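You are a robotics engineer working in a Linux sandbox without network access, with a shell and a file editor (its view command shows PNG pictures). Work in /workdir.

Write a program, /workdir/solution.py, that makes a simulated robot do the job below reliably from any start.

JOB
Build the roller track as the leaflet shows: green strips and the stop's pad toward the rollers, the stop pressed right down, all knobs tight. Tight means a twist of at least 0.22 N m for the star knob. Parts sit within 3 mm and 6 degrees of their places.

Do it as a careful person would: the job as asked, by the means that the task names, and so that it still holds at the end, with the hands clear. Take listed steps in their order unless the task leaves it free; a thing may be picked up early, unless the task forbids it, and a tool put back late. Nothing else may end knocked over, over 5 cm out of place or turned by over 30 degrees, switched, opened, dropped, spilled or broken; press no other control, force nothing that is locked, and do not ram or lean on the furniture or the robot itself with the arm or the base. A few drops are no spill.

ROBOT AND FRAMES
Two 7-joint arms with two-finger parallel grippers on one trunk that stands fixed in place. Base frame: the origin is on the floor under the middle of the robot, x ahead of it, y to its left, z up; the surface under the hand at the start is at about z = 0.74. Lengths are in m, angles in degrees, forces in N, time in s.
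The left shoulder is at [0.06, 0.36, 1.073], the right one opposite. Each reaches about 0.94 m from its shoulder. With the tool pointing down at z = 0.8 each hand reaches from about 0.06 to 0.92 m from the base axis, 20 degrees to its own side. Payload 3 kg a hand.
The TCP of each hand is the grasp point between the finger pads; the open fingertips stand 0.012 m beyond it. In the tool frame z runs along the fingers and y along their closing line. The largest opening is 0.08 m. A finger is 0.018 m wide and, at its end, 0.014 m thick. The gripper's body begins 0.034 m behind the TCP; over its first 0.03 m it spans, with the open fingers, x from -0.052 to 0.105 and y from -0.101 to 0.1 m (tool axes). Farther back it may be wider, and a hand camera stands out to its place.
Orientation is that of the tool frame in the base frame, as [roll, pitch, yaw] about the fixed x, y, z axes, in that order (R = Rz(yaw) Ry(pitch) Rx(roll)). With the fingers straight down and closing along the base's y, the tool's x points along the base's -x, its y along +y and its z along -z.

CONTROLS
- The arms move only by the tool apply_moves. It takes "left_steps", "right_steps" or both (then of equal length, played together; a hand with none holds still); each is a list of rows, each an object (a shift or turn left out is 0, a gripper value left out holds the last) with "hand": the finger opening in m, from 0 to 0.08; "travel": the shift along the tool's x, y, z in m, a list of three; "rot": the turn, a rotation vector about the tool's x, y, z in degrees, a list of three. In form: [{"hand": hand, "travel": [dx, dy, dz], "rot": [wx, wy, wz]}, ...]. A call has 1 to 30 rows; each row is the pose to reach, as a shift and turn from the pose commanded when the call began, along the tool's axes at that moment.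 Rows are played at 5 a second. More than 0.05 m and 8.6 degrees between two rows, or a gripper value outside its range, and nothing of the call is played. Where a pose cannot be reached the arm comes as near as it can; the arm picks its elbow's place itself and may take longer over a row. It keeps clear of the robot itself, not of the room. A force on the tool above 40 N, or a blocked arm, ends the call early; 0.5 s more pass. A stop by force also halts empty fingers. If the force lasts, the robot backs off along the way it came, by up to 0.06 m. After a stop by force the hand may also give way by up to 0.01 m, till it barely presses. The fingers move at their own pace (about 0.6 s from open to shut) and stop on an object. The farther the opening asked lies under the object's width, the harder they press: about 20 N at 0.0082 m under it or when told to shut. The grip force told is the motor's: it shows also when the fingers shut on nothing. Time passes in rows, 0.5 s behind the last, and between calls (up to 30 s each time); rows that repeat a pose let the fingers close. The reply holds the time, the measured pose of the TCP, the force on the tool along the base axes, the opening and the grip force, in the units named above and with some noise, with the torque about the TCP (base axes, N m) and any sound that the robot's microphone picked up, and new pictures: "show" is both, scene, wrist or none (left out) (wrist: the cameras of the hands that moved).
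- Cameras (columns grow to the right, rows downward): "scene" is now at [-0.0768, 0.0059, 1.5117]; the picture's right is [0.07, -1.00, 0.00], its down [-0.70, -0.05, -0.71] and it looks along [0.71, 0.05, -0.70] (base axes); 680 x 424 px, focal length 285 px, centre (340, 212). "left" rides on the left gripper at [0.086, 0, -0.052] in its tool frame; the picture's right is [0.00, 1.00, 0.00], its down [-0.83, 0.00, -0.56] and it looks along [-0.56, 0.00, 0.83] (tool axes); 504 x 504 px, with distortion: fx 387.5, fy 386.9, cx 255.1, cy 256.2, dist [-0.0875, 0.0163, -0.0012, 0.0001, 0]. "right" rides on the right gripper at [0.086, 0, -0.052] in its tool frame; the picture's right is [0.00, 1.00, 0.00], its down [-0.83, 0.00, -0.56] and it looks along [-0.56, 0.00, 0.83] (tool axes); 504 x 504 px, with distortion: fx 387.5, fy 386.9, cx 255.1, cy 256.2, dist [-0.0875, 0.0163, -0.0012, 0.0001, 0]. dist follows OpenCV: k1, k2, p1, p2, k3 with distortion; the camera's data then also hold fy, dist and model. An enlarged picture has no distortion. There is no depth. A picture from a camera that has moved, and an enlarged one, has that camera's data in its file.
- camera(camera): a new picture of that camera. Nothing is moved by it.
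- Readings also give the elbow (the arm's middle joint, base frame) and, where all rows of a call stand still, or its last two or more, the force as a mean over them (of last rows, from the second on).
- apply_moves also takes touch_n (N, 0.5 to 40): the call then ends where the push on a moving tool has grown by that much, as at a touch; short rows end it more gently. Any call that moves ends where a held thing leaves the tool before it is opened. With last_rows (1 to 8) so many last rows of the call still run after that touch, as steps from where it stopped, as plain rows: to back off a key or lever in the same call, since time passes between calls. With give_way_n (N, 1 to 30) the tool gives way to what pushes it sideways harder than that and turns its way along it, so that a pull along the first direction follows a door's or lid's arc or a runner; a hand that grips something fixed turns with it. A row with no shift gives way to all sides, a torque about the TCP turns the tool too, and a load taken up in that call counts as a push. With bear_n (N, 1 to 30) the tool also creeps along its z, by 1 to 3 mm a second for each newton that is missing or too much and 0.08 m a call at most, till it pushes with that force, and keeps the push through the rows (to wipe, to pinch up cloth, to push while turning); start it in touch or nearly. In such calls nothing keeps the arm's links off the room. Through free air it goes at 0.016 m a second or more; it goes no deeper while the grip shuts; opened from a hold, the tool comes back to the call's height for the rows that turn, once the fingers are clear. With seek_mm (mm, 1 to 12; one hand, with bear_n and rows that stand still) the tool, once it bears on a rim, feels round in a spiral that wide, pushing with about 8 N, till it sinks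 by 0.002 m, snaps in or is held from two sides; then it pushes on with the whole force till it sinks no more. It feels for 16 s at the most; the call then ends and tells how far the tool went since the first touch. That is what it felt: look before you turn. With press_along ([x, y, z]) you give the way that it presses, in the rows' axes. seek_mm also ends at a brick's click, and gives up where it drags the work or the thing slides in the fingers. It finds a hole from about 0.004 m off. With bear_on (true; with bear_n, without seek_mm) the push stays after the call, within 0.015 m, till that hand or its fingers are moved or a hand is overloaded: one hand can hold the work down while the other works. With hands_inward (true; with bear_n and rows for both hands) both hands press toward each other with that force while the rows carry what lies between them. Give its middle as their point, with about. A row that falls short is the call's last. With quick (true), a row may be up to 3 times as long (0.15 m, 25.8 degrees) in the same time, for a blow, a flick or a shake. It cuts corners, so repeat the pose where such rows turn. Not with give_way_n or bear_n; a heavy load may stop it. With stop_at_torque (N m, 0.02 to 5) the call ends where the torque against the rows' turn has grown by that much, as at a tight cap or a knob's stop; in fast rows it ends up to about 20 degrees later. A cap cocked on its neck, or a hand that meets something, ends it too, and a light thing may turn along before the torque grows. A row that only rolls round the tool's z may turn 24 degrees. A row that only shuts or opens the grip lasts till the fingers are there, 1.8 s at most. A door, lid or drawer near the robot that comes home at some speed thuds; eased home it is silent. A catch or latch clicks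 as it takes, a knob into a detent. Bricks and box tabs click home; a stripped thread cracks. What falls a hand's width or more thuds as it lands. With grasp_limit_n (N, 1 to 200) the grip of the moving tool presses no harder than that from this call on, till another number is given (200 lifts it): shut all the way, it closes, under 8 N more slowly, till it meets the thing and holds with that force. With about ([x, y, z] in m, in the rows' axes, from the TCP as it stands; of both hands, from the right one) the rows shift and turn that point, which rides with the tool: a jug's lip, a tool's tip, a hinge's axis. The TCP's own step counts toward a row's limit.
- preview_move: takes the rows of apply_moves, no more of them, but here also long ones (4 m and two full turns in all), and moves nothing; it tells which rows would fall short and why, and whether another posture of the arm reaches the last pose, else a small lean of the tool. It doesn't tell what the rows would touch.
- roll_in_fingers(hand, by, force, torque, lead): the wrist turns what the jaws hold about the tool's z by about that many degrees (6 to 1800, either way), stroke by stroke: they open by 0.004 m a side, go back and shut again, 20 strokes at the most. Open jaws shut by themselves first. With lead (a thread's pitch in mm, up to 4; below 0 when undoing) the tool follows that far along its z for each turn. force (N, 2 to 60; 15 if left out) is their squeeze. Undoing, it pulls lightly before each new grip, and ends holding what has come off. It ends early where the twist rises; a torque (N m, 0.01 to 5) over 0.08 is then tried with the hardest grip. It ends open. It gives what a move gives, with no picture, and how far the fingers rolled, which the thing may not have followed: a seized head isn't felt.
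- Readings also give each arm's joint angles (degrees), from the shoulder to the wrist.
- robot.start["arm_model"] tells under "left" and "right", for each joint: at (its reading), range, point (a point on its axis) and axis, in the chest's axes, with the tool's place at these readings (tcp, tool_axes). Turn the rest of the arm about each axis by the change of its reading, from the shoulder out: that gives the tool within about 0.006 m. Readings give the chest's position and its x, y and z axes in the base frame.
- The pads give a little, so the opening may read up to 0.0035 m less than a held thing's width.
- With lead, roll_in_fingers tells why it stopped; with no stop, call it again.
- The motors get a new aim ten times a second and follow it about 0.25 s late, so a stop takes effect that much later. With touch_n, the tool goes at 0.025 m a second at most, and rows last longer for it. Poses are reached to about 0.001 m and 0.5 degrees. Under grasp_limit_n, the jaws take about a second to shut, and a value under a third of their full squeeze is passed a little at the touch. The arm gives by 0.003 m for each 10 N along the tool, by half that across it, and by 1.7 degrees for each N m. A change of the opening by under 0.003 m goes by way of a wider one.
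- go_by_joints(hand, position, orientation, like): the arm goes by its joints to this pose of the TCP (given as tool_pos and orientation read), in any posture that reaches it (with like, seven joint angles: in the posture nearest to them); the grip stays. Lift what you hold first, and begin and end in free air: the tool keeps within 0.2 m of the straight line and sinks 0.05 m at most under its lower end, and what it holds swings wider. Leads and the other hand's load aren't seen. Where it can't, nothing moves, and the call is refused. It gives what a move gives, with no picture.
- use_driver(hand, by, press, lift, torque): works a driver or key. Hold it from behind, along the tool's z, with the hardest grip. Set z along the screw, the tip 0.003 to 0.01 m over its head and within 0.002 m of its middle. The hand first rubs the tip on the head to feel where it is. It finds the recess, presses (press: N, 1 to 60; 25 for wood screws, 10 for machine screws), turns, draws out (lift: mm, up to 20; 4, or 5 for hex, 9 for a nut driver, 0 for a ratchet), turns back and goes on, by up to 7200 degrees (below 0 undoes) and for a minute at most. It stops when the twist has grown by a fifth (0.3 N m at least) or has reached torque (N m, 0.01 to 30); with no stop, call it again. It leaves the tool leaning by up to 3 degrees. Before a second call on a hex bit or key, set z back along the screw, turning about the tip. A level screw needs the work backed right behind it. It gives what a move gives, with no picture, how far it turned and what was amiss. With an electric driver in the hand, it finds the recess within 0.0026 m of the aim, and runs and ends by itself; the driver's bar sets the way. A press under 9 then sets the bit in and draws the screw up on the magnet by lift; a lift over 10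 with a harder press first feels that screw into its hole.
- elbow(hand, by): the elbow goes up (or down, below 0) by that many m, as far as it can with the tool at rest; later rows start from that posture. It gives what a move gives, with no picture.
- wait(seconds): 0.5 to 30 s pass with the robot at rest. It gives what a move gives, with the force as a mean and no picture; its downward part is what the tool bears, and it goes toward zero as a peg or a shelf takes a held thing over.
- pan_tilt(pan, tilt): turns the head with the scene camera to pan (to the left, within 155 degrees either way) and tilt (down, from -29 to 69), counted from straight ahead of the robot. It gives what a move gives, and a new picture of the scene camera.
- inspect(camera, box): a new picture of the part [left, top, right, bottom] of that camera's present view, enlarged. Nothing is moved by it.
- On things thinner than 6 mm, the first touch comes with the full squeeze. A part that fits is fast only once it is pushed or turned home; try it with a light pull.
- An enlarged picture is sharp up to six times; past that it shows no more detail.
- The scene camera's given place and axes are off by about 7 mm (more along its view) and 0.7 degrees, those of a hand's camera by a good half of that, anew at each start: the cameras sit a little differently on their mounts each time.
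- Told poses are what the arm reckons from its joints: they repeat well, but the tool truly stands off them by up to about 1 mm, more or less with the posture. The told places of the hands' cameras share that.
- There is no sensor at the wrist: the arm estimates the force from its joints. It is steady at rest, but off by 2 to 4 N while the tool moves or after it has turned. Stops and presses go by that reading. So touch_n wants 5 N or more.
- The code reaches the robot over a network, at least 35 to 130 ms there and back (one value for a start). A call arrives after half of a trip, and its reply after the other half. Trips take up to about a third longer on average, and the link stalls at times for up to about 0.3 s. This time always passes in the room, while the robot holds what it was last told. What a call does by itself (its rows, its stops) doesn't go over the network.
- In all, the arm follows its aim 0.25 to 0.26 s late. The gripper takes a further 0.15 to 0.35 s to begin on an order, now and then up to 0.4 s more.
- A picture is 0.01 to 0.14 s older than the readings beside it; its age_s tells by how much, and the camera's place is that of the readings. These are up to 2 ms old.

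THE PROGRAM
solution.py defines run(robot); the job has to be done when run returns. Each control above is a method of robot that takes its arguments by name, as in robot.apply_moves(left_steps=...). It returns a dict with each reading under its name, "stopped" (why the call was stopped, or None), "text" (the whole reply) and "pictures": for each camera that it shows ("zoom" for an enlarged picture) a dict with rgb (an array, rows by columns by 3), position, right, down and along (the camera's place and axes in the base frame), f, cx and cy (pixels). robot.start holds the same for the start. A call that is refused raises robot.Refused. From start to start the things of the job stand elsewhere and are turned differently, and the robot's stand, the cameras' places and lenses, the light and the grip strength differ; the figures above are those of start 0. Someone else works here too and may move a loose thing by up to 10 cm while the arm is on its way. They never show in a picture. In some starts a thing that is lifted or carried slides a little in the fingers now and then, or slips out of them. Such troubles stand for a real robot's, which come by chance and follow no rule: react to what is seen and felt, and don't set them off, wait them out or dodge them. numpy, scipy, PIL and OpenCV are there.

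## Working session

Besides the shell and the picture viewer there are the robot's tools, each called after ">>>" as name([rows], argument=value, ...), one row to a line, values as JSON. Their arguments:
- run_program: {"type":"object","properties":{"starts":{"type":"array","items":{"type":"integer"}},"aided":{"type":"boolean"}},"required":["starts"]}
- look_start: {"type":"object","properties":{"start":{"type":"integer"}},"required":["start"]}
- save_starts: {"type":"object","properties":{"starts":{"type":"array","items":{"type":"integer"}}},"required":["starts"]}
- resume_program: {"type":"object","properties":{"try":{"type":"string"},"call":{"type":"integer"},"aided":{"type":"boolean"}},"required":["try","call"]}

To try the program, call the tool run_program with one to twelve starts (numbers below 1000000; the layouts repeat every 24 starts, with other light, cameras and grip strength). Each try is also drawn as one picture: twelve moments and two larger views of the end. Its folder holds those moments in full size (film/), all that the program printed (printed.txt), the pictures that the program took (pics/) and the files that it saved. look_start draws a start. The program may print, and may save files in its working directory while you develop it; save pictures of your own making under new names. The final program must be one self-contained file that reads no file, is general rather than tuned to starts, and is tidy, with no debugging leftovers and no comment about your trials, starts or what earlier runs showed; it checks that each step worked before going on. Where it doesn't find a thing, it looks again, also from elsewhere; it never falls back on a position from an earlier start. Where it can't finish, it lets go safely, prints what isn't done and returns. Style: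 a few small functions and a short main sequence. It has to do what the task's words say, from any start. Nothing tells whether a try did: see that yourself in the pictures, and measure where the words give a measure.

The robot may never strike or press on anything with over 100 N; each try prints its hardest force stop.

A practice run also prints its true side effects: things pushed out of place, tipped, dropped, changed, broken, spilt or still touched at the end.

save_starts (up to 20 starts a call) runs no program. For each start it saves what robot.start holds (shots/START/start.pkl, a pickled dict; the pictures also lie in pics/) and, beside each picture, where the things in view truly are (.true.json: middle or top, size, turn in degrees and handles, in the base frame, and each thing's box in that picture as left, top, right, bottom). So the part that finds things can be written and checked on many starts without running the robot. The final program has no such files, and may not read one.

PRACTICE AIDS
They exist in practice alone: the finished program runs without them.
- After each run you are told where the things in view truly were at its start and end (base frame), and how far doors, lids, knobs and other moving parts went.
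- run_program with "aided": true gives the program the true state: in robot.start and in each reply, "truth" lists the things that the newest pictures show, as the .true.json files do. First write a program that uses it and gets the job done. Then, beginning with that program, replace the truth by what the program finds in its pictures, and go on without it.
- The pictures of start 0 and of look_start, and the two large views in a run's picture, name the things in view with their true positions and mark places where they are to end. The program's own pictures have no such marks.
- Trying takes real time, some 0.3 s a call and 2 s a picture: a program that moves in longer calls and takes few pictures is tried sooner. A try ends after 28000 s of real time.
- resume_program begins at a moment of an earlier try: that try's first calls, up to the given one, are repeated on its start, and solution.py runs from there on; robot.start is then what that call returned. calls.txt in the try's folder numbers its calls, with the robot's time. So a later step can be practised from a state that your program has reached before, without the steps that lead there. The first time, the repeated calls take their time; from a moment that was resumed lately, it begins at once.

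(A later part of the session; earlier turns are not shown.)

```bash
cd /workdir && cat src/d_hand.py src/e_skills.py
```

```text
# ---------------------------------------------------------------- motion

def play(plan, step=45, turn=8, hold=0, width=None, **options):
    """Move the hands of plan, {hand: poses}, together along straight lines; tell if a touch or twist ended it."""
    paths = {hand: [hand.pose] for hand in plan}
    for goals in zip(*plan.values()):
        legs = [inv(path[-1]) @ goal for path, goal in zip(paths.values(), goals)]
        count = int(max(max(norm(spot(leg)) / step, norm(turn_of(leg)) / turn) for leg in legs)) + 1
        for path, goal in zip(paths.values(), goals):
            path += [between(path[-1], goal, (n + 1) / count) for n in range(count)]
    jaws = {} if width is None else {"hand": width / 1000}
    for first in range(0, len(path) - 1 + hold, 30):
        for hand, path in paths.items():
            start, *rows = (path + path[-1:] * hold)[first:first + 31]
            options[hand.side + "_steps"] = [dict(jaws, travel=(spot(T) / 1000).tolist(), rot=turn_of(T).tolist())
                                             for T in inv(start) @ rows]
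        reply = hand.robot.apply_moves(**options)
        for hand in plan:
            hand.note(reply)
        if reply["stopped"]:
            check("asked" in reply["stopped"], reply["stopped"])
            return True
    if any("out of reach" in key for key in reply):
        check(all(norm(spot(hand.pose - paths[hand][-1])) < 8 for hand in plan), "a pose is out of reach")
    return False


def off_frame(points):
    """How far points lie beside the frame, seen from above."""
    return (abs(points[..., :2] - (0, -19)) - (95, 187)).max(-1)


class Hand:
    """An arm with its gripper and camera."""

    def __init__(self, robot, side):
        self.robot, self.side, self.sign = robot, side, 1 if side == "left" else -1
        self.frame = at(800, 0, 740)  # the frame's pose as this arm reckons it; till it is found, the table ahead
        self.mount = at()  # how the camera stands off its told place
        self.part = self.held = self.source = None  # the held part, its pose in the hand, and where the hand took it
        self.note(robot.wait(seconds=0.5))

    def note(self, reply):
        position, angles, width = [reply[f"{self.side}_{name}"] for name in ("tool_pos", "orientation", "width")]
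        turn = Rotation.from_euler("xyz", angles, degrees=True).as_rotvec(degrees=True)
        self.pose, self.width = inv(self.frame) @ pose(1000 * np.array(position), turn), 1000 * width

    def move(self, *goals, **options):
        return play({self: goals or [self.pose]}, **options)

    def shift(self, x=0, y=0, z=0, **options):
        return self.move(at(x, y, z) @ self.pose, **options)

    def jaws(self, width):
        self.move(width=width, hold=1)

    def twist(self, T):
        """How far the wrist is wound from the middle of its range at a pose."""
        return wrap(self.sign * yaw_of(T) - 115)

    def reaches(self, T):
        """Whether the wrist, 225 mm behind the fingers and 23 degrees aside, is within the arm's length."""
        ray = spot(self.frame @ T) - (60, 360 * self.sign, 1073)
        angle = np.arccos(unit(ray) @ T[:3, 2]) - np.radians(23)
        return ray @ ray + 225 ** 2 - 450 * norm(ray) * np.cos(angle) < 713 ** 2

    def manages(self, T):
        return self.reaches(T) and abs(self.twist(T)) < 157

    def free(self, T):
        """T, drawn into reach and raised till hand and load just clear the loose parts and the frame."""
        while not self.reaches(T):
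            T = pose(3 * unit((-760, 360 * self.sign, 100) - spot(T))) @ T
        points = apply(T, np.r_[GRIPPER.points, apply(self.held, self.part.shape.points)] if self.part else GRIPPER.points)
        return at(z=max(0, *np.interp(off_frame(points), (25, 65), (TRACK.points[:, 2].max() + 10, 42)) - points[:, 2])) @ T

    def travel(self, *goals, **options):
        """Go up, over some poses and down to the last one, turning the way that the wrist allows."""
        way = []
        for start, goal in zip((self.pose, *goals), goals):
            yaw = self.sign * (self.twist(goal) - self.twist(start))
            shares = np.linspace(0, 1, int(max(norm(spot(goal - start)) / 24, abs(yaw) / 7)) + 2)[bool(way):]
            way += [self.free(turned(between(start, turned(goal, -yaw), share), share * yaw)) for share in shares]
        self.move(*way, goal, step=30, hold=1, **options)

    def swing(self, goal):
        """Go by the joints to a pose high above the table, with the elbow up and the wrist straight."""
        if spot(self.pose)[2] < 190 or self.width < 75:
            self.shift(z=max(200 - spot(self.pose)[2], 0), width=80)
        T = self.frame @ self.free(goal)
        self.note(self.robot.go_by_joints(
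            hand=self.side, position=(spot(T) / 1000).tolist(), like=[10, 40, 5, 100, 0, 30, self.twist(goal) - 50],
            orientation=Rotation.from_matrix(T[:3, :3]).as_euler("xyz", degrees=True).tolist()))

    def rest(self):
        aside = grip((-200, 400 * self.sign, 260), 90 * self.sign)
        if norm(spot(aside - self.pose)) > 20:
            self.swing(aside)

    def look(self):
        fingers = [(FINGER, self.pose @ at(yaw=yaw) @ at(y=self.width / 2)) for yaw in (0, 180)]
        return View(self.robot.camera(camera=self.side)["pictures"][self.side], self.frame, self.mount, fingers)


def aim(point, distance, yaw, lean):
    """Tool pose from which the hand's camera looks at a point."""
    return grip(point, yaw, lean) @ at(0.56 * distance - 86, 0, 52 - 0.83 * distance)


# ---------------------------------------------------------------- finding, taking and setting down

left_at = {}  # by name, the pose at which a loose part was last let go or lost
barred = []  # the tool poses on the way to which the fingers met something


def find_frame(hand):
    """Find the frame and, from four views of it, how the hand's camera sits."""
    views, fits = [], []
    for x, y, distance, yaw, lean in (0, 20, 300, 165, 0), (0, 50, 260, 90, 0), (10, 60, 260, 20, 20), (50, 80, 220, -20, 45):
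        hand.move(aim((x, y * hand.sign, 45), distance, yaw * hand.sign, lean), hold=1)
        views.append(hand.look())
    for view in views:
        guess, _ = max((fit([view], TRACK, T, (8, 8, 6, 1, 1, 2)) for T in search(view, TRACK, at(), 120, range(-10, 11, 2), 4, 4)),
                       key=lambda found: found[1])
        x, quality = adjust(lambda x: [(v, TRACK, v.pose @ inv(v.pose @ pose(x[6:9], x[9:])) @ guess @ pose(x[:3], x[3:6])) for v in views],
                            (8, 8, 6, 1, 1, 2, 5, 5, 5, 1, 1, 1), 16)
        fits.append((quality, guess @ pose(x[:3], x[3:6]), pose(x[6:9], x[9:])))
    quality, T, mount = max(fits, key=lambda found: found[0])
    check(quality > 0.38, "the frame isn't found")
    hand.frame, hand.pose, hand.mount = hand.frame @ T, inv(T) @ hand.pose, mount


def sightings(hand, part):
    """Poses that the part seems to have: around where it was left, then as laid out, then lying any way."""
    places = [(x, y * hand.sign, yaw) for x, y, yaw in ((-90, 340, 90), (-160, 260, 160), (-160, 40, 150), (-90, 480, 90))]
    surveys = [(*place, part.rests[:1]) for place in places[:2]] + [(*place, part.rests) for place in [(0, 0, 10)] + places]
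    if part.name in left_at:
        surveys[:0] = [(*spot(left_at[part.name])[:2], yaw, part.rests) for yaw in (90, 150)]
        yield left_at.pop(part.name)
    for x, y, yaw, rests in surveys:
        hand.swing(aim((x, y, 0), 420, yaw * hand.sign, 25))
        found = recognise(hand.look(), part, (x, y, 0), 290, 12, rests)
        if rests is part.rests:
            found.sort(key=lambda seen: norm(spot(seen[0]) - (x, y, 0)) / 600 - min(seen[1], part.sure + 0.1))
        else:
            found.sort(key=lambda seen: (-min(seen[1], part.sure + 0.1), norm(spot(seen[0]) - (-760, 360 * hand.sign, 0))))
        yield from (T for T, _ in found)


def cramped(G):
    """How deep the gripper would go into the track; each time that it has met something at this pose counts too."""
    met = sum(norm(spot(G - other)) < 6 and norm(turn_of(inv(G) @ other)) < 9 for other in barred)
    return GRIPPER.depth(apply(inv(G), TRACK.points)).max(initial=0) + 4 * met


def choose(hand, grips):
    """Of the grips that the hand manages, the first that has room enough, else the one that has most."""
    return min(filter(hand.manages, grips), key=lambda G: max(cramped(G), 3), default=None)


def upright(T):
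    return bool(T[2, 2] > 0.88)


def breadth(part, held):
    """How far apart the fingers are when they hold a part at this pose in the hand."""
    return np.ptp(apply(held, part.shape.points)[:, 1])


def find(hand, part, grips):
    """Poses of loose parts of a kind, each seen from near, if possible from the side of one of grips(pose)."""
    for T in sightings(hand, part):
        middle = apply(T, part.shape.middle)
        G = choose(hand, grips(T) * upright(T) + [grip(middle - (15, 0, 0), yaw * hand.sign, lean) for yaw, lean in ((150, 0), (0, 20), (0, 45))])
        if G is not None:
            hand.travel(hand.free(aim(middle, part.sight, yaw_of(G), max(lean_of(G), part.sight / 8 - 16))), width=80)
            yield from (T for T, quality in recognise(hand.look(), part, middle, 40, 4, part.rests)[:1] if quality > part.sure)


def grasp(hand, part, T, G):
    """Grip the part that lies at T with the tool at G, unless it has been moved meanwhile."""
    width = breadth(part, inv(G) @ T)
    hand.travel(at(z=45) @ G, width=width + 2 * max(8 - cramped(G), 3))
    if lower([hand], spot(hand.pose - G)[2], 8) > 3.5:
        barred.append(G)
        left_at[part.name] = T
        raise Trouble(f"the fingers don't get round the {part.name}")
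    seen = refit([hand.look()], part, T, (2, 2, 1, 0.3, 0.3, 1))
    leeway = 2 if part is GUIDE_RAIL and spot(T)[2] < 2 else 5  # a rail's ends are out of view: a long shift may show but little
    check(apart(part, seen, T) < leeway, f"the {part.name} has moved")
    hand.jaws(0)
    check(abs(hand.width - width) < 4.5, f"the fingers don't hold the {part.name}")
    held = inv(hand.pose) @ seen
    hand.part, hand.held, hand.source = part, at(y=-apply(held, part.shape.middle)[1]) @ held, hand.pose


def ways_to_turn(hand, part, T, grips):
    """Ways to lay a part better than it lies at T: how bad the outcome is, and the tool poses to take it and to put it down."""
    def badness(T):
        usable = upright(T) and any(map(hand.manages, grips(at(*spot(T), yaw_of(T)))))
        return np.degrees(np.arccos(T[2, 2].clip(-1, 1))) - 50 * T[2, 0] ** 8 * (part is END_STOP) - 40 * usable

    points, (x, y, _) = apply(T, part.shape.points), apply(T, part.shape.middle)
    top = at(x, y, max(points[:, 2].max() - 12, 16.5), yaw_of(T if abs(T[2, 0]) < 0.5 else T[:, 2:]))
    place = at(x, y, points[:, 2].min(), yaw_of(T)) if part.spare is None else part.spare
    tilts = [grip() @ pose(turn=tilt) for tilt in part.tilts]
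    for G in filter(hand.manages, [top @ at(yaw=yaw) @ tilt for yaw in range(0, 360, 30) for tilt in tilts]):
        held = inv(G) @ T
        if breadth(part, held) < 60 and GRIPPER.bottom(G) > 0 and part.shape.bottom(held) > -37:
            for put in [at(yaw=yaw) @ tilt for yaw in (0, 180) for tilt in tilts]:
                height = -min(part.shape.bottom(put @ held), GRIPPER.bottom(put) - 2)
                drop, put = height + part.shape.bottom(put @ held), place @ at(z=height) @ put
                if hand.manages(put) and badness(put @ held) < badness(T) - 30:
                    yield badness(put @ held) + 0.8 * drop + 20 * (cramped(G) + cramped(put)) + breadth(part, held), G, put


def rake(hand, part, T):
    """With the shut fingers, draw a part away from the near side or an end of the frame."""
    x, y, _ = apply(T, part.shape.middle)
    start, way = (at(-104, y, 23, 180), 58) if x < -95 else (at(x, 200 * np.sign(y) - 19, 23, 90 * np.sign(y)), 24)
    G = choose(hand, [start @ grip(lean=lean) for lean in (0, -12, -24)])
    check(G is not None, f"the {part.name} lies too near the frame")
    hand.travel(at(z=60) @ G, width=0)
    lower([hand], 60, 6)
    hand.shift(*start[:3, :3] @ (way, 0, -3), step=6)
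    hand.shift(z=60)
    left_at[part.name] = pose(way * start[:3, 0] / 2) @ T


def take(hand, part, grips, tries_left=6):
    """Find a part and take it with one of grips(pose); if it lies badly, first rake it clear or turn it over."""
    check(tries_left, f"the {part.name} stays lying badly")
    for T in find(hand, part, grips):
        G, put = choose(hand, grips(T) * upright(T)), None
        if G is None:
            _, G, put = min(ways_to_turn(hand, part, T, grips), key=lambda way: way[0], default=[None] * 3)
        if G is None:
            continue
        if cramped(G) > 7 and 0 < off_frame(apply(T, part.shape.middle)) < 70:
            rake(hand, part, T)
        elif put is None:
            return grasp(hand, part, T, G)
        else:
            grasp(hand, part, T, G)
            put_down(hand, put)
        return take(hand, part, grips, tries_left - 1)
    raise Trouble(f"no loose {part.name} is found within reach")


def apart(part, T, other):
    """The farthest that a point of the part lies apart at two poses; height, which is seen less well, counts less."""
    return norm((apply(T, part.shape.points) - apply(other, part.shape.points)) * (1, 1, 0.4), axis=1).max()


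def refit(views, part, T, spread, axes=None, least=0.26):
    """Fit a part near T; as long as no fit is good, begin anew from poses ever farther off."""
    axes, fits = at(*spot(T)) if axes is None else axes, []
    for x in np.random.default_rng(0).normal(size=(40, 6)) * np.outer(np.linspace(0, 2, 40), spread):
        fits += [fit(views, part.shape, axes @ pose(x[:3], x[3:]) @ inv(axes) @ T, spread, reach, axes) for reach in (7, 24)]
        best, quality = max(fits, key=lambda found: found[1] - 0.003 * apart(part, found[0], T))
        if quality > max(0.55 - 0.004 * len(fits), least):
            break
    check(quality > least, f"the {part.name} isn't seen where it should be")
    return best


def lower(hands, depth, step=2, push=10):
    """Lower the hands by depth (below 0: raise them), or till they are held up twice in the same place; tell what is left of it."""
    goal, before = spot(hands[0].pose)[2] - depth, np.inf
    for _ in range(4):
        touched = play({hand: [at(z=-depth) @ hand.pose] for hand in hands}, step, touch_n=push)
        depth = spot(hands[0].pose)[2] - goal
        if not touched or abs(depth) < 2.5 or abs(before - depth) < 1:
            break
        before = depth
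    return depth


def measure(hands, part, T, spread, **options):
    """The pose of a part near T, measured against the track around it."""
    views = [hand.look() for hand in hands]
    for view in views:
        fingers, view.cover = view.cover, view.cover + [(part.shape, T)]
        off, quality = fit([view], TRACK, at(), (1.5, 1.5, 1.5, 0.1, 0.1, 0.1))
        view.cover = fingers
        if quality > 0.35:
            view.pose = inv(off) @ view.pose
    return refit(views, part, T, spread, **options)


def miss(hand, goal, helpers):
    """Look at the held part, and tell how far it is from a pose."""
    check(abs(hand.width - breadth(hand.part, hand.held)) < 5, f"the {hand.part.name} has slipped out")
    T = measure([hand, *helpers], hand.part, hand.pose @ hand.held, hand.part.slack, axes=hand.pose)
    hand.held = inv(hand.pose) @ T
    return apart(hand.part, T, goal)


def carry(hand, goal, via):
    """Carry the held part over some places to a little above a pose."""
    hand.travel(*([at(x, y, 0, yaw_of(goal)) for x, y in via] + [at(z=20) @ goal]) @ inv(hand.held))


def line_up(hand, goal, tolerance, helpers=()):
    """Bring the held part to a pose by sight."""
    for _ in range(6):
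        if miss(hand, goal, helpers) < tolerance:
            break
        hand.move(goal @ inv(hand.held), step=8, hold=1)


def set_down(hand, seat, gap, via=(), helpers=(), tolerance=1.2, push=10):
    """Line the held part up gap above a seat, lower it, and let go once it is seen to sit there."""
    above = at(z=gap) @ seat
    carry(hand, above, via)
    for _ in range(3):
        line_up(hand, above, tolerance, helpers)
        lower([hand], gap + 1.5, push=push)
        if miss(hand, seat, helpers) < 2 + tolerance and spot(hand.pose @ hand.held - seat)[2] < 3.5 * tolerance:
            return let_go(hand)
        hand.shift(z=spot(above - hand.pose @ hand.held)[2], step=4)
    raise Trouble(f"the {hand.part.name} doesn't go into its place")


def put_down(hand, *way):
    """Carry the held part over some tool poses, lower it to the last one by feel, and let go."""
    with suppress(Trouble):
        hand.travel(*at(z=20) @ way)
    check(hand.width > 10, f"the {hand.part.name} has slipped out")
    lower([hand], spot(hand.pose - way[-1])[2] + 1, 4)
    let_go(hand)


def let_go(hand):
    if hand.part:
        left_at[hand.part.name] = hand.pose @ hand.held
    hand.jaws(min(hand.width + (10 if hand.part else 4), 80))
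    hand.part = None
    hand.shift(z=60, step=20, hold=1)


def confirm(hands, part, seat, tolerance=2.5):
    """Check that a part sits in its place, and count it as part of the track."""
    T = left_at[part.name] = measure(hands, part, seat, (1.5, 1.5, 1.5, 0.4, 0.4, 1), least=0.4)
    x, y, z = spot(T - seat)
    check(np.hypot(x, y) < 2.8 and z < tolerance and apart(part, T, seat) < 4, f"the {part.name} doesn't sit right")
    del left_at[part.name]
    TRACK.add(part.shape, seat)
```

```bash
cd /workdir && cat src/f_steps.py src/z_debug.py
```

```text
# ---------------------------------------------------------------- the steps

STOP_SEAT = at(0, -190, 36)


def fit_roller(hand, part, slot):
    """The hand leans no more than its reach demands, and brings the roller in over the frame's end, lined up."""
    seat = at(0, slot, 40)
    holds = [pose(turn=(-hand.sign * (lean - 8) / 4.5, 0, 0)) @ grip((-lean, 0, 2 + lean / 8), 0, lean) for lean in range(8, 40, 2)]
    holds = [G for G in holds if hand.reaches(at(x=4) @ seat @ G)]
    alike = [at(yaw=yaw) @ pose(turn=(roll, 0, 0)) for yaw in (0, 180) for roll in (0, 9, -9)]
    take(hand, part, lambda T: [T @ turn @ G for G in holds for turn in alike])
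    hand.held = min(hand.held @ alike, key=lambda held: norm(turn_of(holds[0] @ held)))
    y = spot(hand.pose)[1]
    set_down(hand, seat, 20, [(0, 200 * np.sign(y))] * bool(abs(y) > 200))
    confirm([hand], part, seat)


def pass_stop(left):
    """Stand the stop on the near bar, where the right hand gets at it."""
    take(left, END_STOP, lambda T: [T @ grip((0, 4, 42), yaw, lean) for yaw, lean in ((180, -10), (180, -20), (0, 28))])
    set_down(left, END_STOP.spare, 8, tolerance=2)


def fit_stop(right):
    take(right, END_STOP, lambda T: [T @ grip((0, 4, 42))])
    set_down(right, at(z=3) @ STOP_SEAT, 16, push=16)


def press_stop(right):
    right.move(STOP_SEAT @ grip((0, 0, 100)), STOP_SEAT @ grip((0, 0, 80)), width=0, hold=3)
    lower([right], 14, 4)
    right.move(hold=12, bear_n=28)
    right.shift(z=20)
    right.move(aim(apply(STOP_SEAT, (0, 0, 40)), 150, -40, 0), width=80, hold=1)
    confirm([right], END_STOP, STOP_SEAT, 1.5)


def fit_near_rail(right, left):
    seat = at(-79, 0, 50, -90)
    take(right, GUIDE_RAIL, lambda T: [T @ grip((x, 3, 17)) for x in (0, 12, -12, 24, -24)])
    left.swing(aim((-79, 200, 130), 220, 90, 0))
    left.move(aim((-79, 150, 85), 220, 90, 0), width=80)
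    set_down(right, seat, 33, [(-200, 0)] * bool(spot(right.pose)[0] < -150), [left])
    confirm([right, left], GUIDE_RAIL, seat)


def pass_far_rail(left):
    """No hand reaches the middle of the far rail's place: lay the rail on the rollers, where both get at its ends."""
    def grips(T):
        return [T @ grip((x, 3, 17), 180) for x in (0, 12, -12, 24, -24)]

    T = left_at[GUIDE_RAIL.name] = next(find(left, GUIDE_RAIL, grips), at())
    if spot(T)[2] < 45 or not upright(T):
        take(left, GUIDE_RAIL, grips)
        set_down(left, at(-28, 55, 54.5, 84), 10, [(-250, 120)], tolerance=3)
    return left_at[GUIDE_RAIL.name]


def end_grip(hand, out):
    """Tool pose, in the far rail's axes, with the outer fingertip of the open hand at the rail's end."""
    return grip((hand.sign * (156 + out), 0, 11), -90, 28) @ pose(turn=(-16 * hand.sign, 0, 0)) @ at(0, 40 * hand.sign, -12)


def pinch_rail(hands, T):
    """Press the rail that lies near T between the two hands, and tell its pose."""
    for hand in hands:
        hand.swing(at(z=130) @ T @ end_grip(hand, 40))
    play({hand: [at(z=70) @ T @ end_grip(hand, 10)] for hand in hands}, hold=1)
    T = left_at[GUIDE_RAIL.name] = measure(hands, GUIDE_RAIL, T, LYING)
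    play({hand: [at(z=30) @ T @ end_grip(hand, 8)] for hand in hands})
    check(lower(hands, 30, 10) < 5, "the fingers don't get to the rail's ends")
    play({hand: [T @ end_grip(hand, -10)] for hand in hands}, step=2, hold=2)
    return T


def thread_rail(hands, T, seat):
    """Carry the pinched rail from T over its studs, line its holes up with them and lower it."""
    def misses(height):
        T = measure(hands, GUIDE_RAIL, left.pose @ left.held, (3, 3, 3, 1, 2, 1))
        left.held = inv(left.pose) @ T
        return apply(at(z=height) @ seat, holes) - apply(T, holes)

    left, holes = hands[0], [(112 * hand.sign, 0, 0) for hand in hands]
    across = at(*spot(seat), yaw_of(seat) - yaw_of(T)) @ at(*-spot(T))
    play({hand: [at(z=34) @ hand.pose, at(z=38) @ across @ hand.pose] for hand in hands}, step=4, turn=2, hold=1)
    left.held = inv(left.pose) @ at(z=38) @ seat
    for _ in range(3):
        for _ in range(6):
            shifts = misses(32)
            if abs(shifts).max() < 0.6:
                break
            shifts[:, 1] = shifts[:, 1].mean()
            play({hand: [pose(shift) @ hand.pose] for hand, shift in zip(hands, shifts)}, step=2, hold=1)
        play({hand: [at(z=-8) @ hand.pose] for hand in hands}, step=1.5, hold=1)
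        if (misses(27)[:, 2] > 0).all():
            return lower(hands, 17)
    raise Trouble("the rail doesn't go onto its studs")


def fit_far_rail(*hands):
    T, seat = pinch_rail(hands, pass_far_rail(hands[0])), at(79, 0, 50, 90)
    way_back = {hand: [at(z=36) @ hand.pose, at(z=3) @ hand.pose] for hand in hands}
    try:
        thread_rail(hands, T, seat)
    except Trouble:
        play(way_back, step=4, turn=2)
        raise
    finally:
        play({hand: [at(y=18 * hand.sign) @ hand.pose, at(-20, 18 * hand.sign, 50) @ hand.pose] for hand in hands}, step=5, hold=1)
    confirm(hands, GUIDE_RAIL, seat)


def take_knob(hand, least_lean):
    """Take a knob from the table, each finger on two of its six lobes; a far one with the very fingertips."""
    def grips(T):
        return [T @ at(yaw=60 * round((yaw * hand.sign - yaw_of(T)) / 60)) @ grip((-short, 0, 16 + lean / 12), 0, lean)
                for yaw, lean, short in ways if lean >= least_lean and spot(T)[2] < 5]

    ways = [(yaw, 0, 0) for yaw in (150, 200, 100)]
    ways += [(yaw, lean, short) for lean, short in ((35, 0), (45, 0), (45, 5), (45, 10)) for yaw in (10, 45, -20)]
    take(hand, STAR_KNOB, grips)


def detour(hand, x, y):
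    """Places on a knob's way to the left half that keep it off the rollers, between which it would be lost."""
    end = y if x < 0 else 250
    return [place for place in ((-180, -280), (-180, end), (x, end)) if y >= 0 and place[1] > spot(hand.pose)[1] + 40]


def pass_knob(right):
    """Put a knob down before the frame, where the left hand gets at it."""
    take_knob(right, 0)
    G = grip((0, 0, spot(inv(right.held))[2]), 180 * round(yaw_of(right.pose) / 180), lean_of(right.pose))
    put_down(right, *[at(x, y) @ G for x, y in detour(right, -180, 0)], STAR_KNOB.spare @ G)


def wrist_range(hand, lean):
    """The yaw at which a stroke on a knob begins, and how far it can go with this lean of the hand."""
    return (23 - 17 * hand.sign, 46) if lean > 10 else (75 + 70 * hand.sign, 150)


def stroke(hand, start, angle):
    """Grip the knob, turn it clockwise, let go and go back."""
    hand.move(hand.pose, turned(hand.pose, -angle), width=0, stop_at_torque=0.5)
    hand.move(hand.pose, turned(hand.pose, wrap(yaw_of(start) - yaw_of(hand.pose))), width=46)
    hand.move(start)


def start_knob(hand, stud, lean):
    """Set a knob on its stud, unless one was left on it, and turn it; let go only if its thread then stands a light pull."""
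    if norm(spot(left_at.get(STAR_KNOB.name, at()) - stud)) > 15:
        take_knob(hand, lean)
        yaw, _ = wrist_range(hand, lean_of(hand.pose))
        above = stud @ at(z=13.5, yaw=yaw - yaw_of(inv(hand.held)))
        carry(hand, above, detour(hand, *spot(stud)[:2]))
        line_up(hand, above, 0.8)
        lower([hand], 9)
        hand.move(turned(hand.pose, -46, spot(hand.held)), stop_at_torque=0.5)
        check(lower([hand], -20, 1.2) < -11, "the knob's thread hasn't taken")
        let_go(hand)
    del left_at[STAR_KNOB.name]


def see_knob(hand, T):
    """The pose of a knob on its stud, near T but turned any way."""
    seen = refit([hand.look()], STAR_KNOB, T, (0.7, 0.7, 3, 0.5, 0.5, 20))
    check(norm(spot(seen - T)[:2]) < 3, "the knob isn't on its stud")
    return at(*spot(T)[:2], spot(seen)[2], yaw_of(seen))


def tighten_knob(hand, stud, lean):
    """Turn the knob till it is down on the rail and, twice running, stays behind the fingers at their hardest grip."""
    yaw, sweep = wrist_range(hand, lean)
    start = stud @ grip((0, 0, 19), yaw, lean)
    hand.travel(start, width=46)
    hand.move(start, hold=1)
    T, stayed = see_knob(hand, stud @ at(z=4)), 0
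    for _ in range(3600 // sweep):
        angle = 30 if stayed else sweep
        count = 300 // sweep if spot(T - stud)[2] > 2.5 and not stayed else 1
        for _ in range(count):
            stroke(hand, start, angle)
        before, T = T, see_knob(hand, turned(T, -count * angle))
        stayed = stayed + 1 if abs(wrap(yaw_of(T) - yaw_of(before), 60)) < 4 else 0
        if stayed == 2:
            break
    check(stayed == 2 and spot(T - stud)[2] < 3.5, "the knob isn't down and tight")
    TRACK.add(KNOB, T)
    hand.shift(z=40)


# ---------------------------------------------------------------- the job

def back_off(hand):
    """Put back what the hand holds, or note about where it was lost, and take the hand away."""
    if hand.part and hand.width > 10:
        with suppress(Trouble):
            return put_down(hand, hand.source)
    if hand.part:
        x, y, _ = spot(hand.source + hand.pose) / 2
        left_at[hand.part.name] = at(x, y, yaw=yaw_of(hand.source @ hand.held))
        hand.part = None
    let_go(hand)


def attempt(hands, step, *arguments):
    """Do a step with the other hand out of the way; try it anew if it doesn't work."""
    busy = [hand for hand in hands if any(hand is argument for argument in arguments)]
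    for tries_left in range(6, -1, -1):
        try:
            for hand in hands:
                if hand not in busy or len(busy) > 1:
                    hand.rest()
            return step(*arguments)
        except (Trouble, hands[0].robot.Refused) as trouble:
            print(f"{step.__name__}: {trouble}")
            for hand in busy:
                with suppress(Trouble):
                    back_off(hand)
            if not tries_left:
                raise


def job(left, right):
    steps = [(find_frame, right), (find_frame, left),
             (fit_roller, left, STEEL_ROLLER, 84), (fit_roller, left, STEEL_ROLLER, 140),
             (fit_roller, right, STEEL_ROLLER, 28), (fit_roller, right, STEEL_ROLLER, -28),
             (fit_roller, left, BRAKE_ROLLER, -84), (fit_roller, right, STEEL_ROLLER, -140),
             (pass_stop, left), (fit_stop, right), (press_stop, right),
             (fit_far_rail, left, right), (fit_near_rail, right, left), (pass_knob, right)]
    for x, bringer, turner in (79, left, left), (-79, right, right), (-79, right, left), (79, right, right):
        stud, lean = at(x, 112 * turner.sign, 70), 35 * (x > 0)
        steps += [(start_knob, bringer, stud, lean if bringer is turner else 35), (tighten_knob, turner, stud, lean)]
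    return steps


def run(robot):
    hands = Hand(robot, "left"), Hand(robot, "right")
    steps = job(*hands)
    try:
        while steps:
            attempt(hands, *steps[0])
            del steps[0]
        print("The roller track is built.")
    except (Trouble, robot.Refused):
        print("Not done:", ", ".join(dict.fromkeys(step.__name__ for step, *_ in steps)))
    for hand in hands:
        with suppress(Trouble, robot.Refused):
            hand.rest()


# ================= DEBUG (development only)
import pickle, os, time, traceback, sys, json
np.set_printoptions(precision=2, suppress=True, linewidth=220)
def log(*a):
    with open('log.txt', 'a') as f: print(*a, file=f)
def vs(v, n=1): return '[' + ' '.join(f'{x:.{n}f}' for x in v) + ']'
def ps(T): return f'{vs(spot(T))} {vs(turn_of(T))}'
CALL = [0]
_note = Hand.note
def note(s, r):
    _note(s, r); s.r = r
    extra = {k: v for k, v in r.items() if not k.startswith(('left_', 'right_', 'chest', 'head', 'time', 'text', 'pictures', 'truth', 'stopped', 'arm_model', 'stops so')) and 'joints allow' not in k}
    z = s.pose[:3, 2]; st = r['stopped'] or ''
    if 'asked' in st: st = 'TWIST' if 'torque' in st else 'TOUCH'
    log(f"  #{CALL[0]}", s.side[0], r['time'], vs(spot(s.pose)), f'yaw {yaw_of(s.pose):.1f} lean {np.degrees(np.arccos(min(1, -z[2]))):.1f}', 'F', vs(r[s.side + '_wrist_force']), 'M', vs(r[s.side + '_ft_torque'], 2), 'w', round(float(s.width), 1), r[s.side + '_grip_force'], 'q', vs(r[s.side + '_joint angles'], 0), st, extra or '')
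Hand.note = note
_look = Hand.look
def look(s, *a, **k):
    v = _look(s, *a, **k); v.name = f'{CALL[0]:04d}_{s.side[0]}'
    with open('views.txt', 'a') as f: print(json.dumps([v.name, s.frame.tolist(), s.mount.tolist(), s.pose.tolist(), s.width]), file=f)
    return v
Hand.look = look
def overlay(v, items, scale=2):
    im = cv2.resize(v.rgb[:, :, ::-1].clip(0, 255).astype(np.uint8), None, fx=scale, fy=scale, interpolation=cv2.INTER_CUBIC)
    for (sh, T), col in zip(items, [(0, 0, 255), (255, 80, 0), (0, 200, 0), (255, 0, 255)] * 9):
        P = apply(T, v.outline(sh, T)[0]); P = P[v.shows(P)]
        for u in v.project(P): cv2.circle(im, tuple(np.round(((u + .5) * scale - .5) * 16).astype(int).tolist()), 16, col, -1, cv2.LINE_AA, 4)
    return im
def shape_name(sh): return next((k for k, v in globals().items() if v is sh), '?')
def dump(v, *items): cv2.imwrite(f'o_{getattr(v, "name", "x")}.jpg', overlay(v, items, 1.5), [cv2.IMWRITE_JPEG_QUALITY, 80])
DEBUG_FITS = [True]
_fit = fit
FITS = []
def fit(views, shape, T, spread, *a):
    T1, q = _fit(views, shape, T, spread, *a); FITS.append((T1, q))
    if shape is TRACK: views[0].F = T1, q
    return T1, q
_refit = refit
def refit(views, part, T, *a, **k):
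    FITS.clear(); T1 = None; t = time.process_time()
    try:
        T1 = _refit(views, part, T, *a, **k); return T1
    finally:
        T1, q = next((f for f in FITS if f[0] is T1), max(FITS, key=lambda f: f[1]))
        log('    fit', sys._getframe(1).f_code.co_name, views[0].name, shape_name(part.shape), f'n{len(FITS)}', 'd', vs(spot(T1 - T)), vs(turn_of(T1 @ inv(T))), 'at', ps(T1), f'q {q:.2f}', *[f'F{vs(spot(v.F[0]))}{v.F[1]:.2f}' for v in views if hasattr(v, 'F')])
        if DEBUG_FITS:
            for v in views: dump(v, (part.shape, T1))
_recognise = recognise
def recognise(view, part, *a):
    found = _recognise(view, part, *a)
    if DEBUG_FITS:
        log('    seen', view.name, part.name, *[f'{vs(spot(T))}{yaw_of(T):.0f}:{q:.2f}' + f' up{vs(T[2, :3])}' * bool(T[2, 2] < .99) for T, q in found[:5] if q > .25]); dump(view, *[(part.shape, T) for T, q in found[:4 if a[1] > 50 else 1]])
    return found
_adjust = adjust
def adjust(model, spread, reach):
    x, q = _adjust(model, spread, reach)
    if len(spread) > 6: log('CAL', vs(x, 2), f'q {q:.2f}')
    return x, q
_check = check
def check(c, text):
    if not c: log('TROUBLE', CALL[0], text)
    _check(c, text)
built = []
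_add = Shape.add
def add(s, shape, T): built.append((shape, T)); _add(s, shape, T)
Shape.add = add
def nominal(n, T):
    x, y, z = spot(T); return {'ROLLER': at(0, 28 * round(y / 28), 40), 'STOP': STOP_SEAT, 'RAIL': at(79 * np.sign(x), 0, 50, 90 * np.sign(x)), 'KNOB': T}[n]
STEP = [0]
_attempt = attempt
def attempt(hands, step, *a):
    with open('states.txt', 'a') as f:
        print(json.dumps(dict(step=STEP[0], call=CALL[0], cal=[(h.frame.tolist(), h.mount.tolist()) for h in hands], built=[(shape_name(s), T.tolist()) for s, T in built], left_at={k: T.tolist() for k, T in left_at.items()})), file=f)
    if STEP[0] >= globals().get('UNTIL', 99): raise Trouble('until')
    log('STEP', STEP[0], step.__name__, a[0].side, 'call', CALL[0], time.strftime('%H:%M:%S')); STEP[0] += 1
    return _attempt(hands, step, *a)
_job = job
def job(*hands):
    steps = _job(*hands)
    if 'RESUME' in globals():
        for h, (f, m) in zip(hands, RESUME['cal']):
            h.pose = inv(np.array(f)) @ h.frame @ h.pose; h.frame, h.mount = np.array(f), np.array(m)
        [TRACK.add(globals()[s], nominal(s, np.array(T))) for s, T in RESUME['built']]; left_at.update({k: np.array(T) for k, T in RESUME['left_at'].items()})
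        STEP[0] = RESUME['step']; CALL[0] += RESUME['call']; steps = steps[STEP[0]:]
        if 'PRE' in globals(): PRE(*hands)
    return steps
class Counting:
    def __init__(s, r): s._r = r
    def __getattr__(s, k):
        a = getattr(s._r, k)
        if k in ('start', 'Refused'): return a
        def f(**kw):
            CALL[0] += 1
            assert CALL[0] < globals().get('CAP', 1200), 'call cap'
            try: return a(**kw)
            except s._r.Refused as e:
                log('TROUBLE', CALL[0], 'refused', k, e); raise
        return f
_run = run
def run(robot):
    try: _run(Counting(robot))
    except Exception:
        log(traceback.format_exc()); print(traceback.format_exc()[-300:])
    log('END', CALL[0], time.strftime('%H:%M:%S'))
```

```bash
cd /workdir && ls runs | tail -3 && grep -c PRE solution.py && tail -3 solution.py
```

```text
033_start85
034_start85
035_start85
1
    except Exception:
        log(traceback.format_exc()); print(traceback.format_exc()[-300:])
    log('END', CALL[0], time.strftime('%H:%M:%S'))
```

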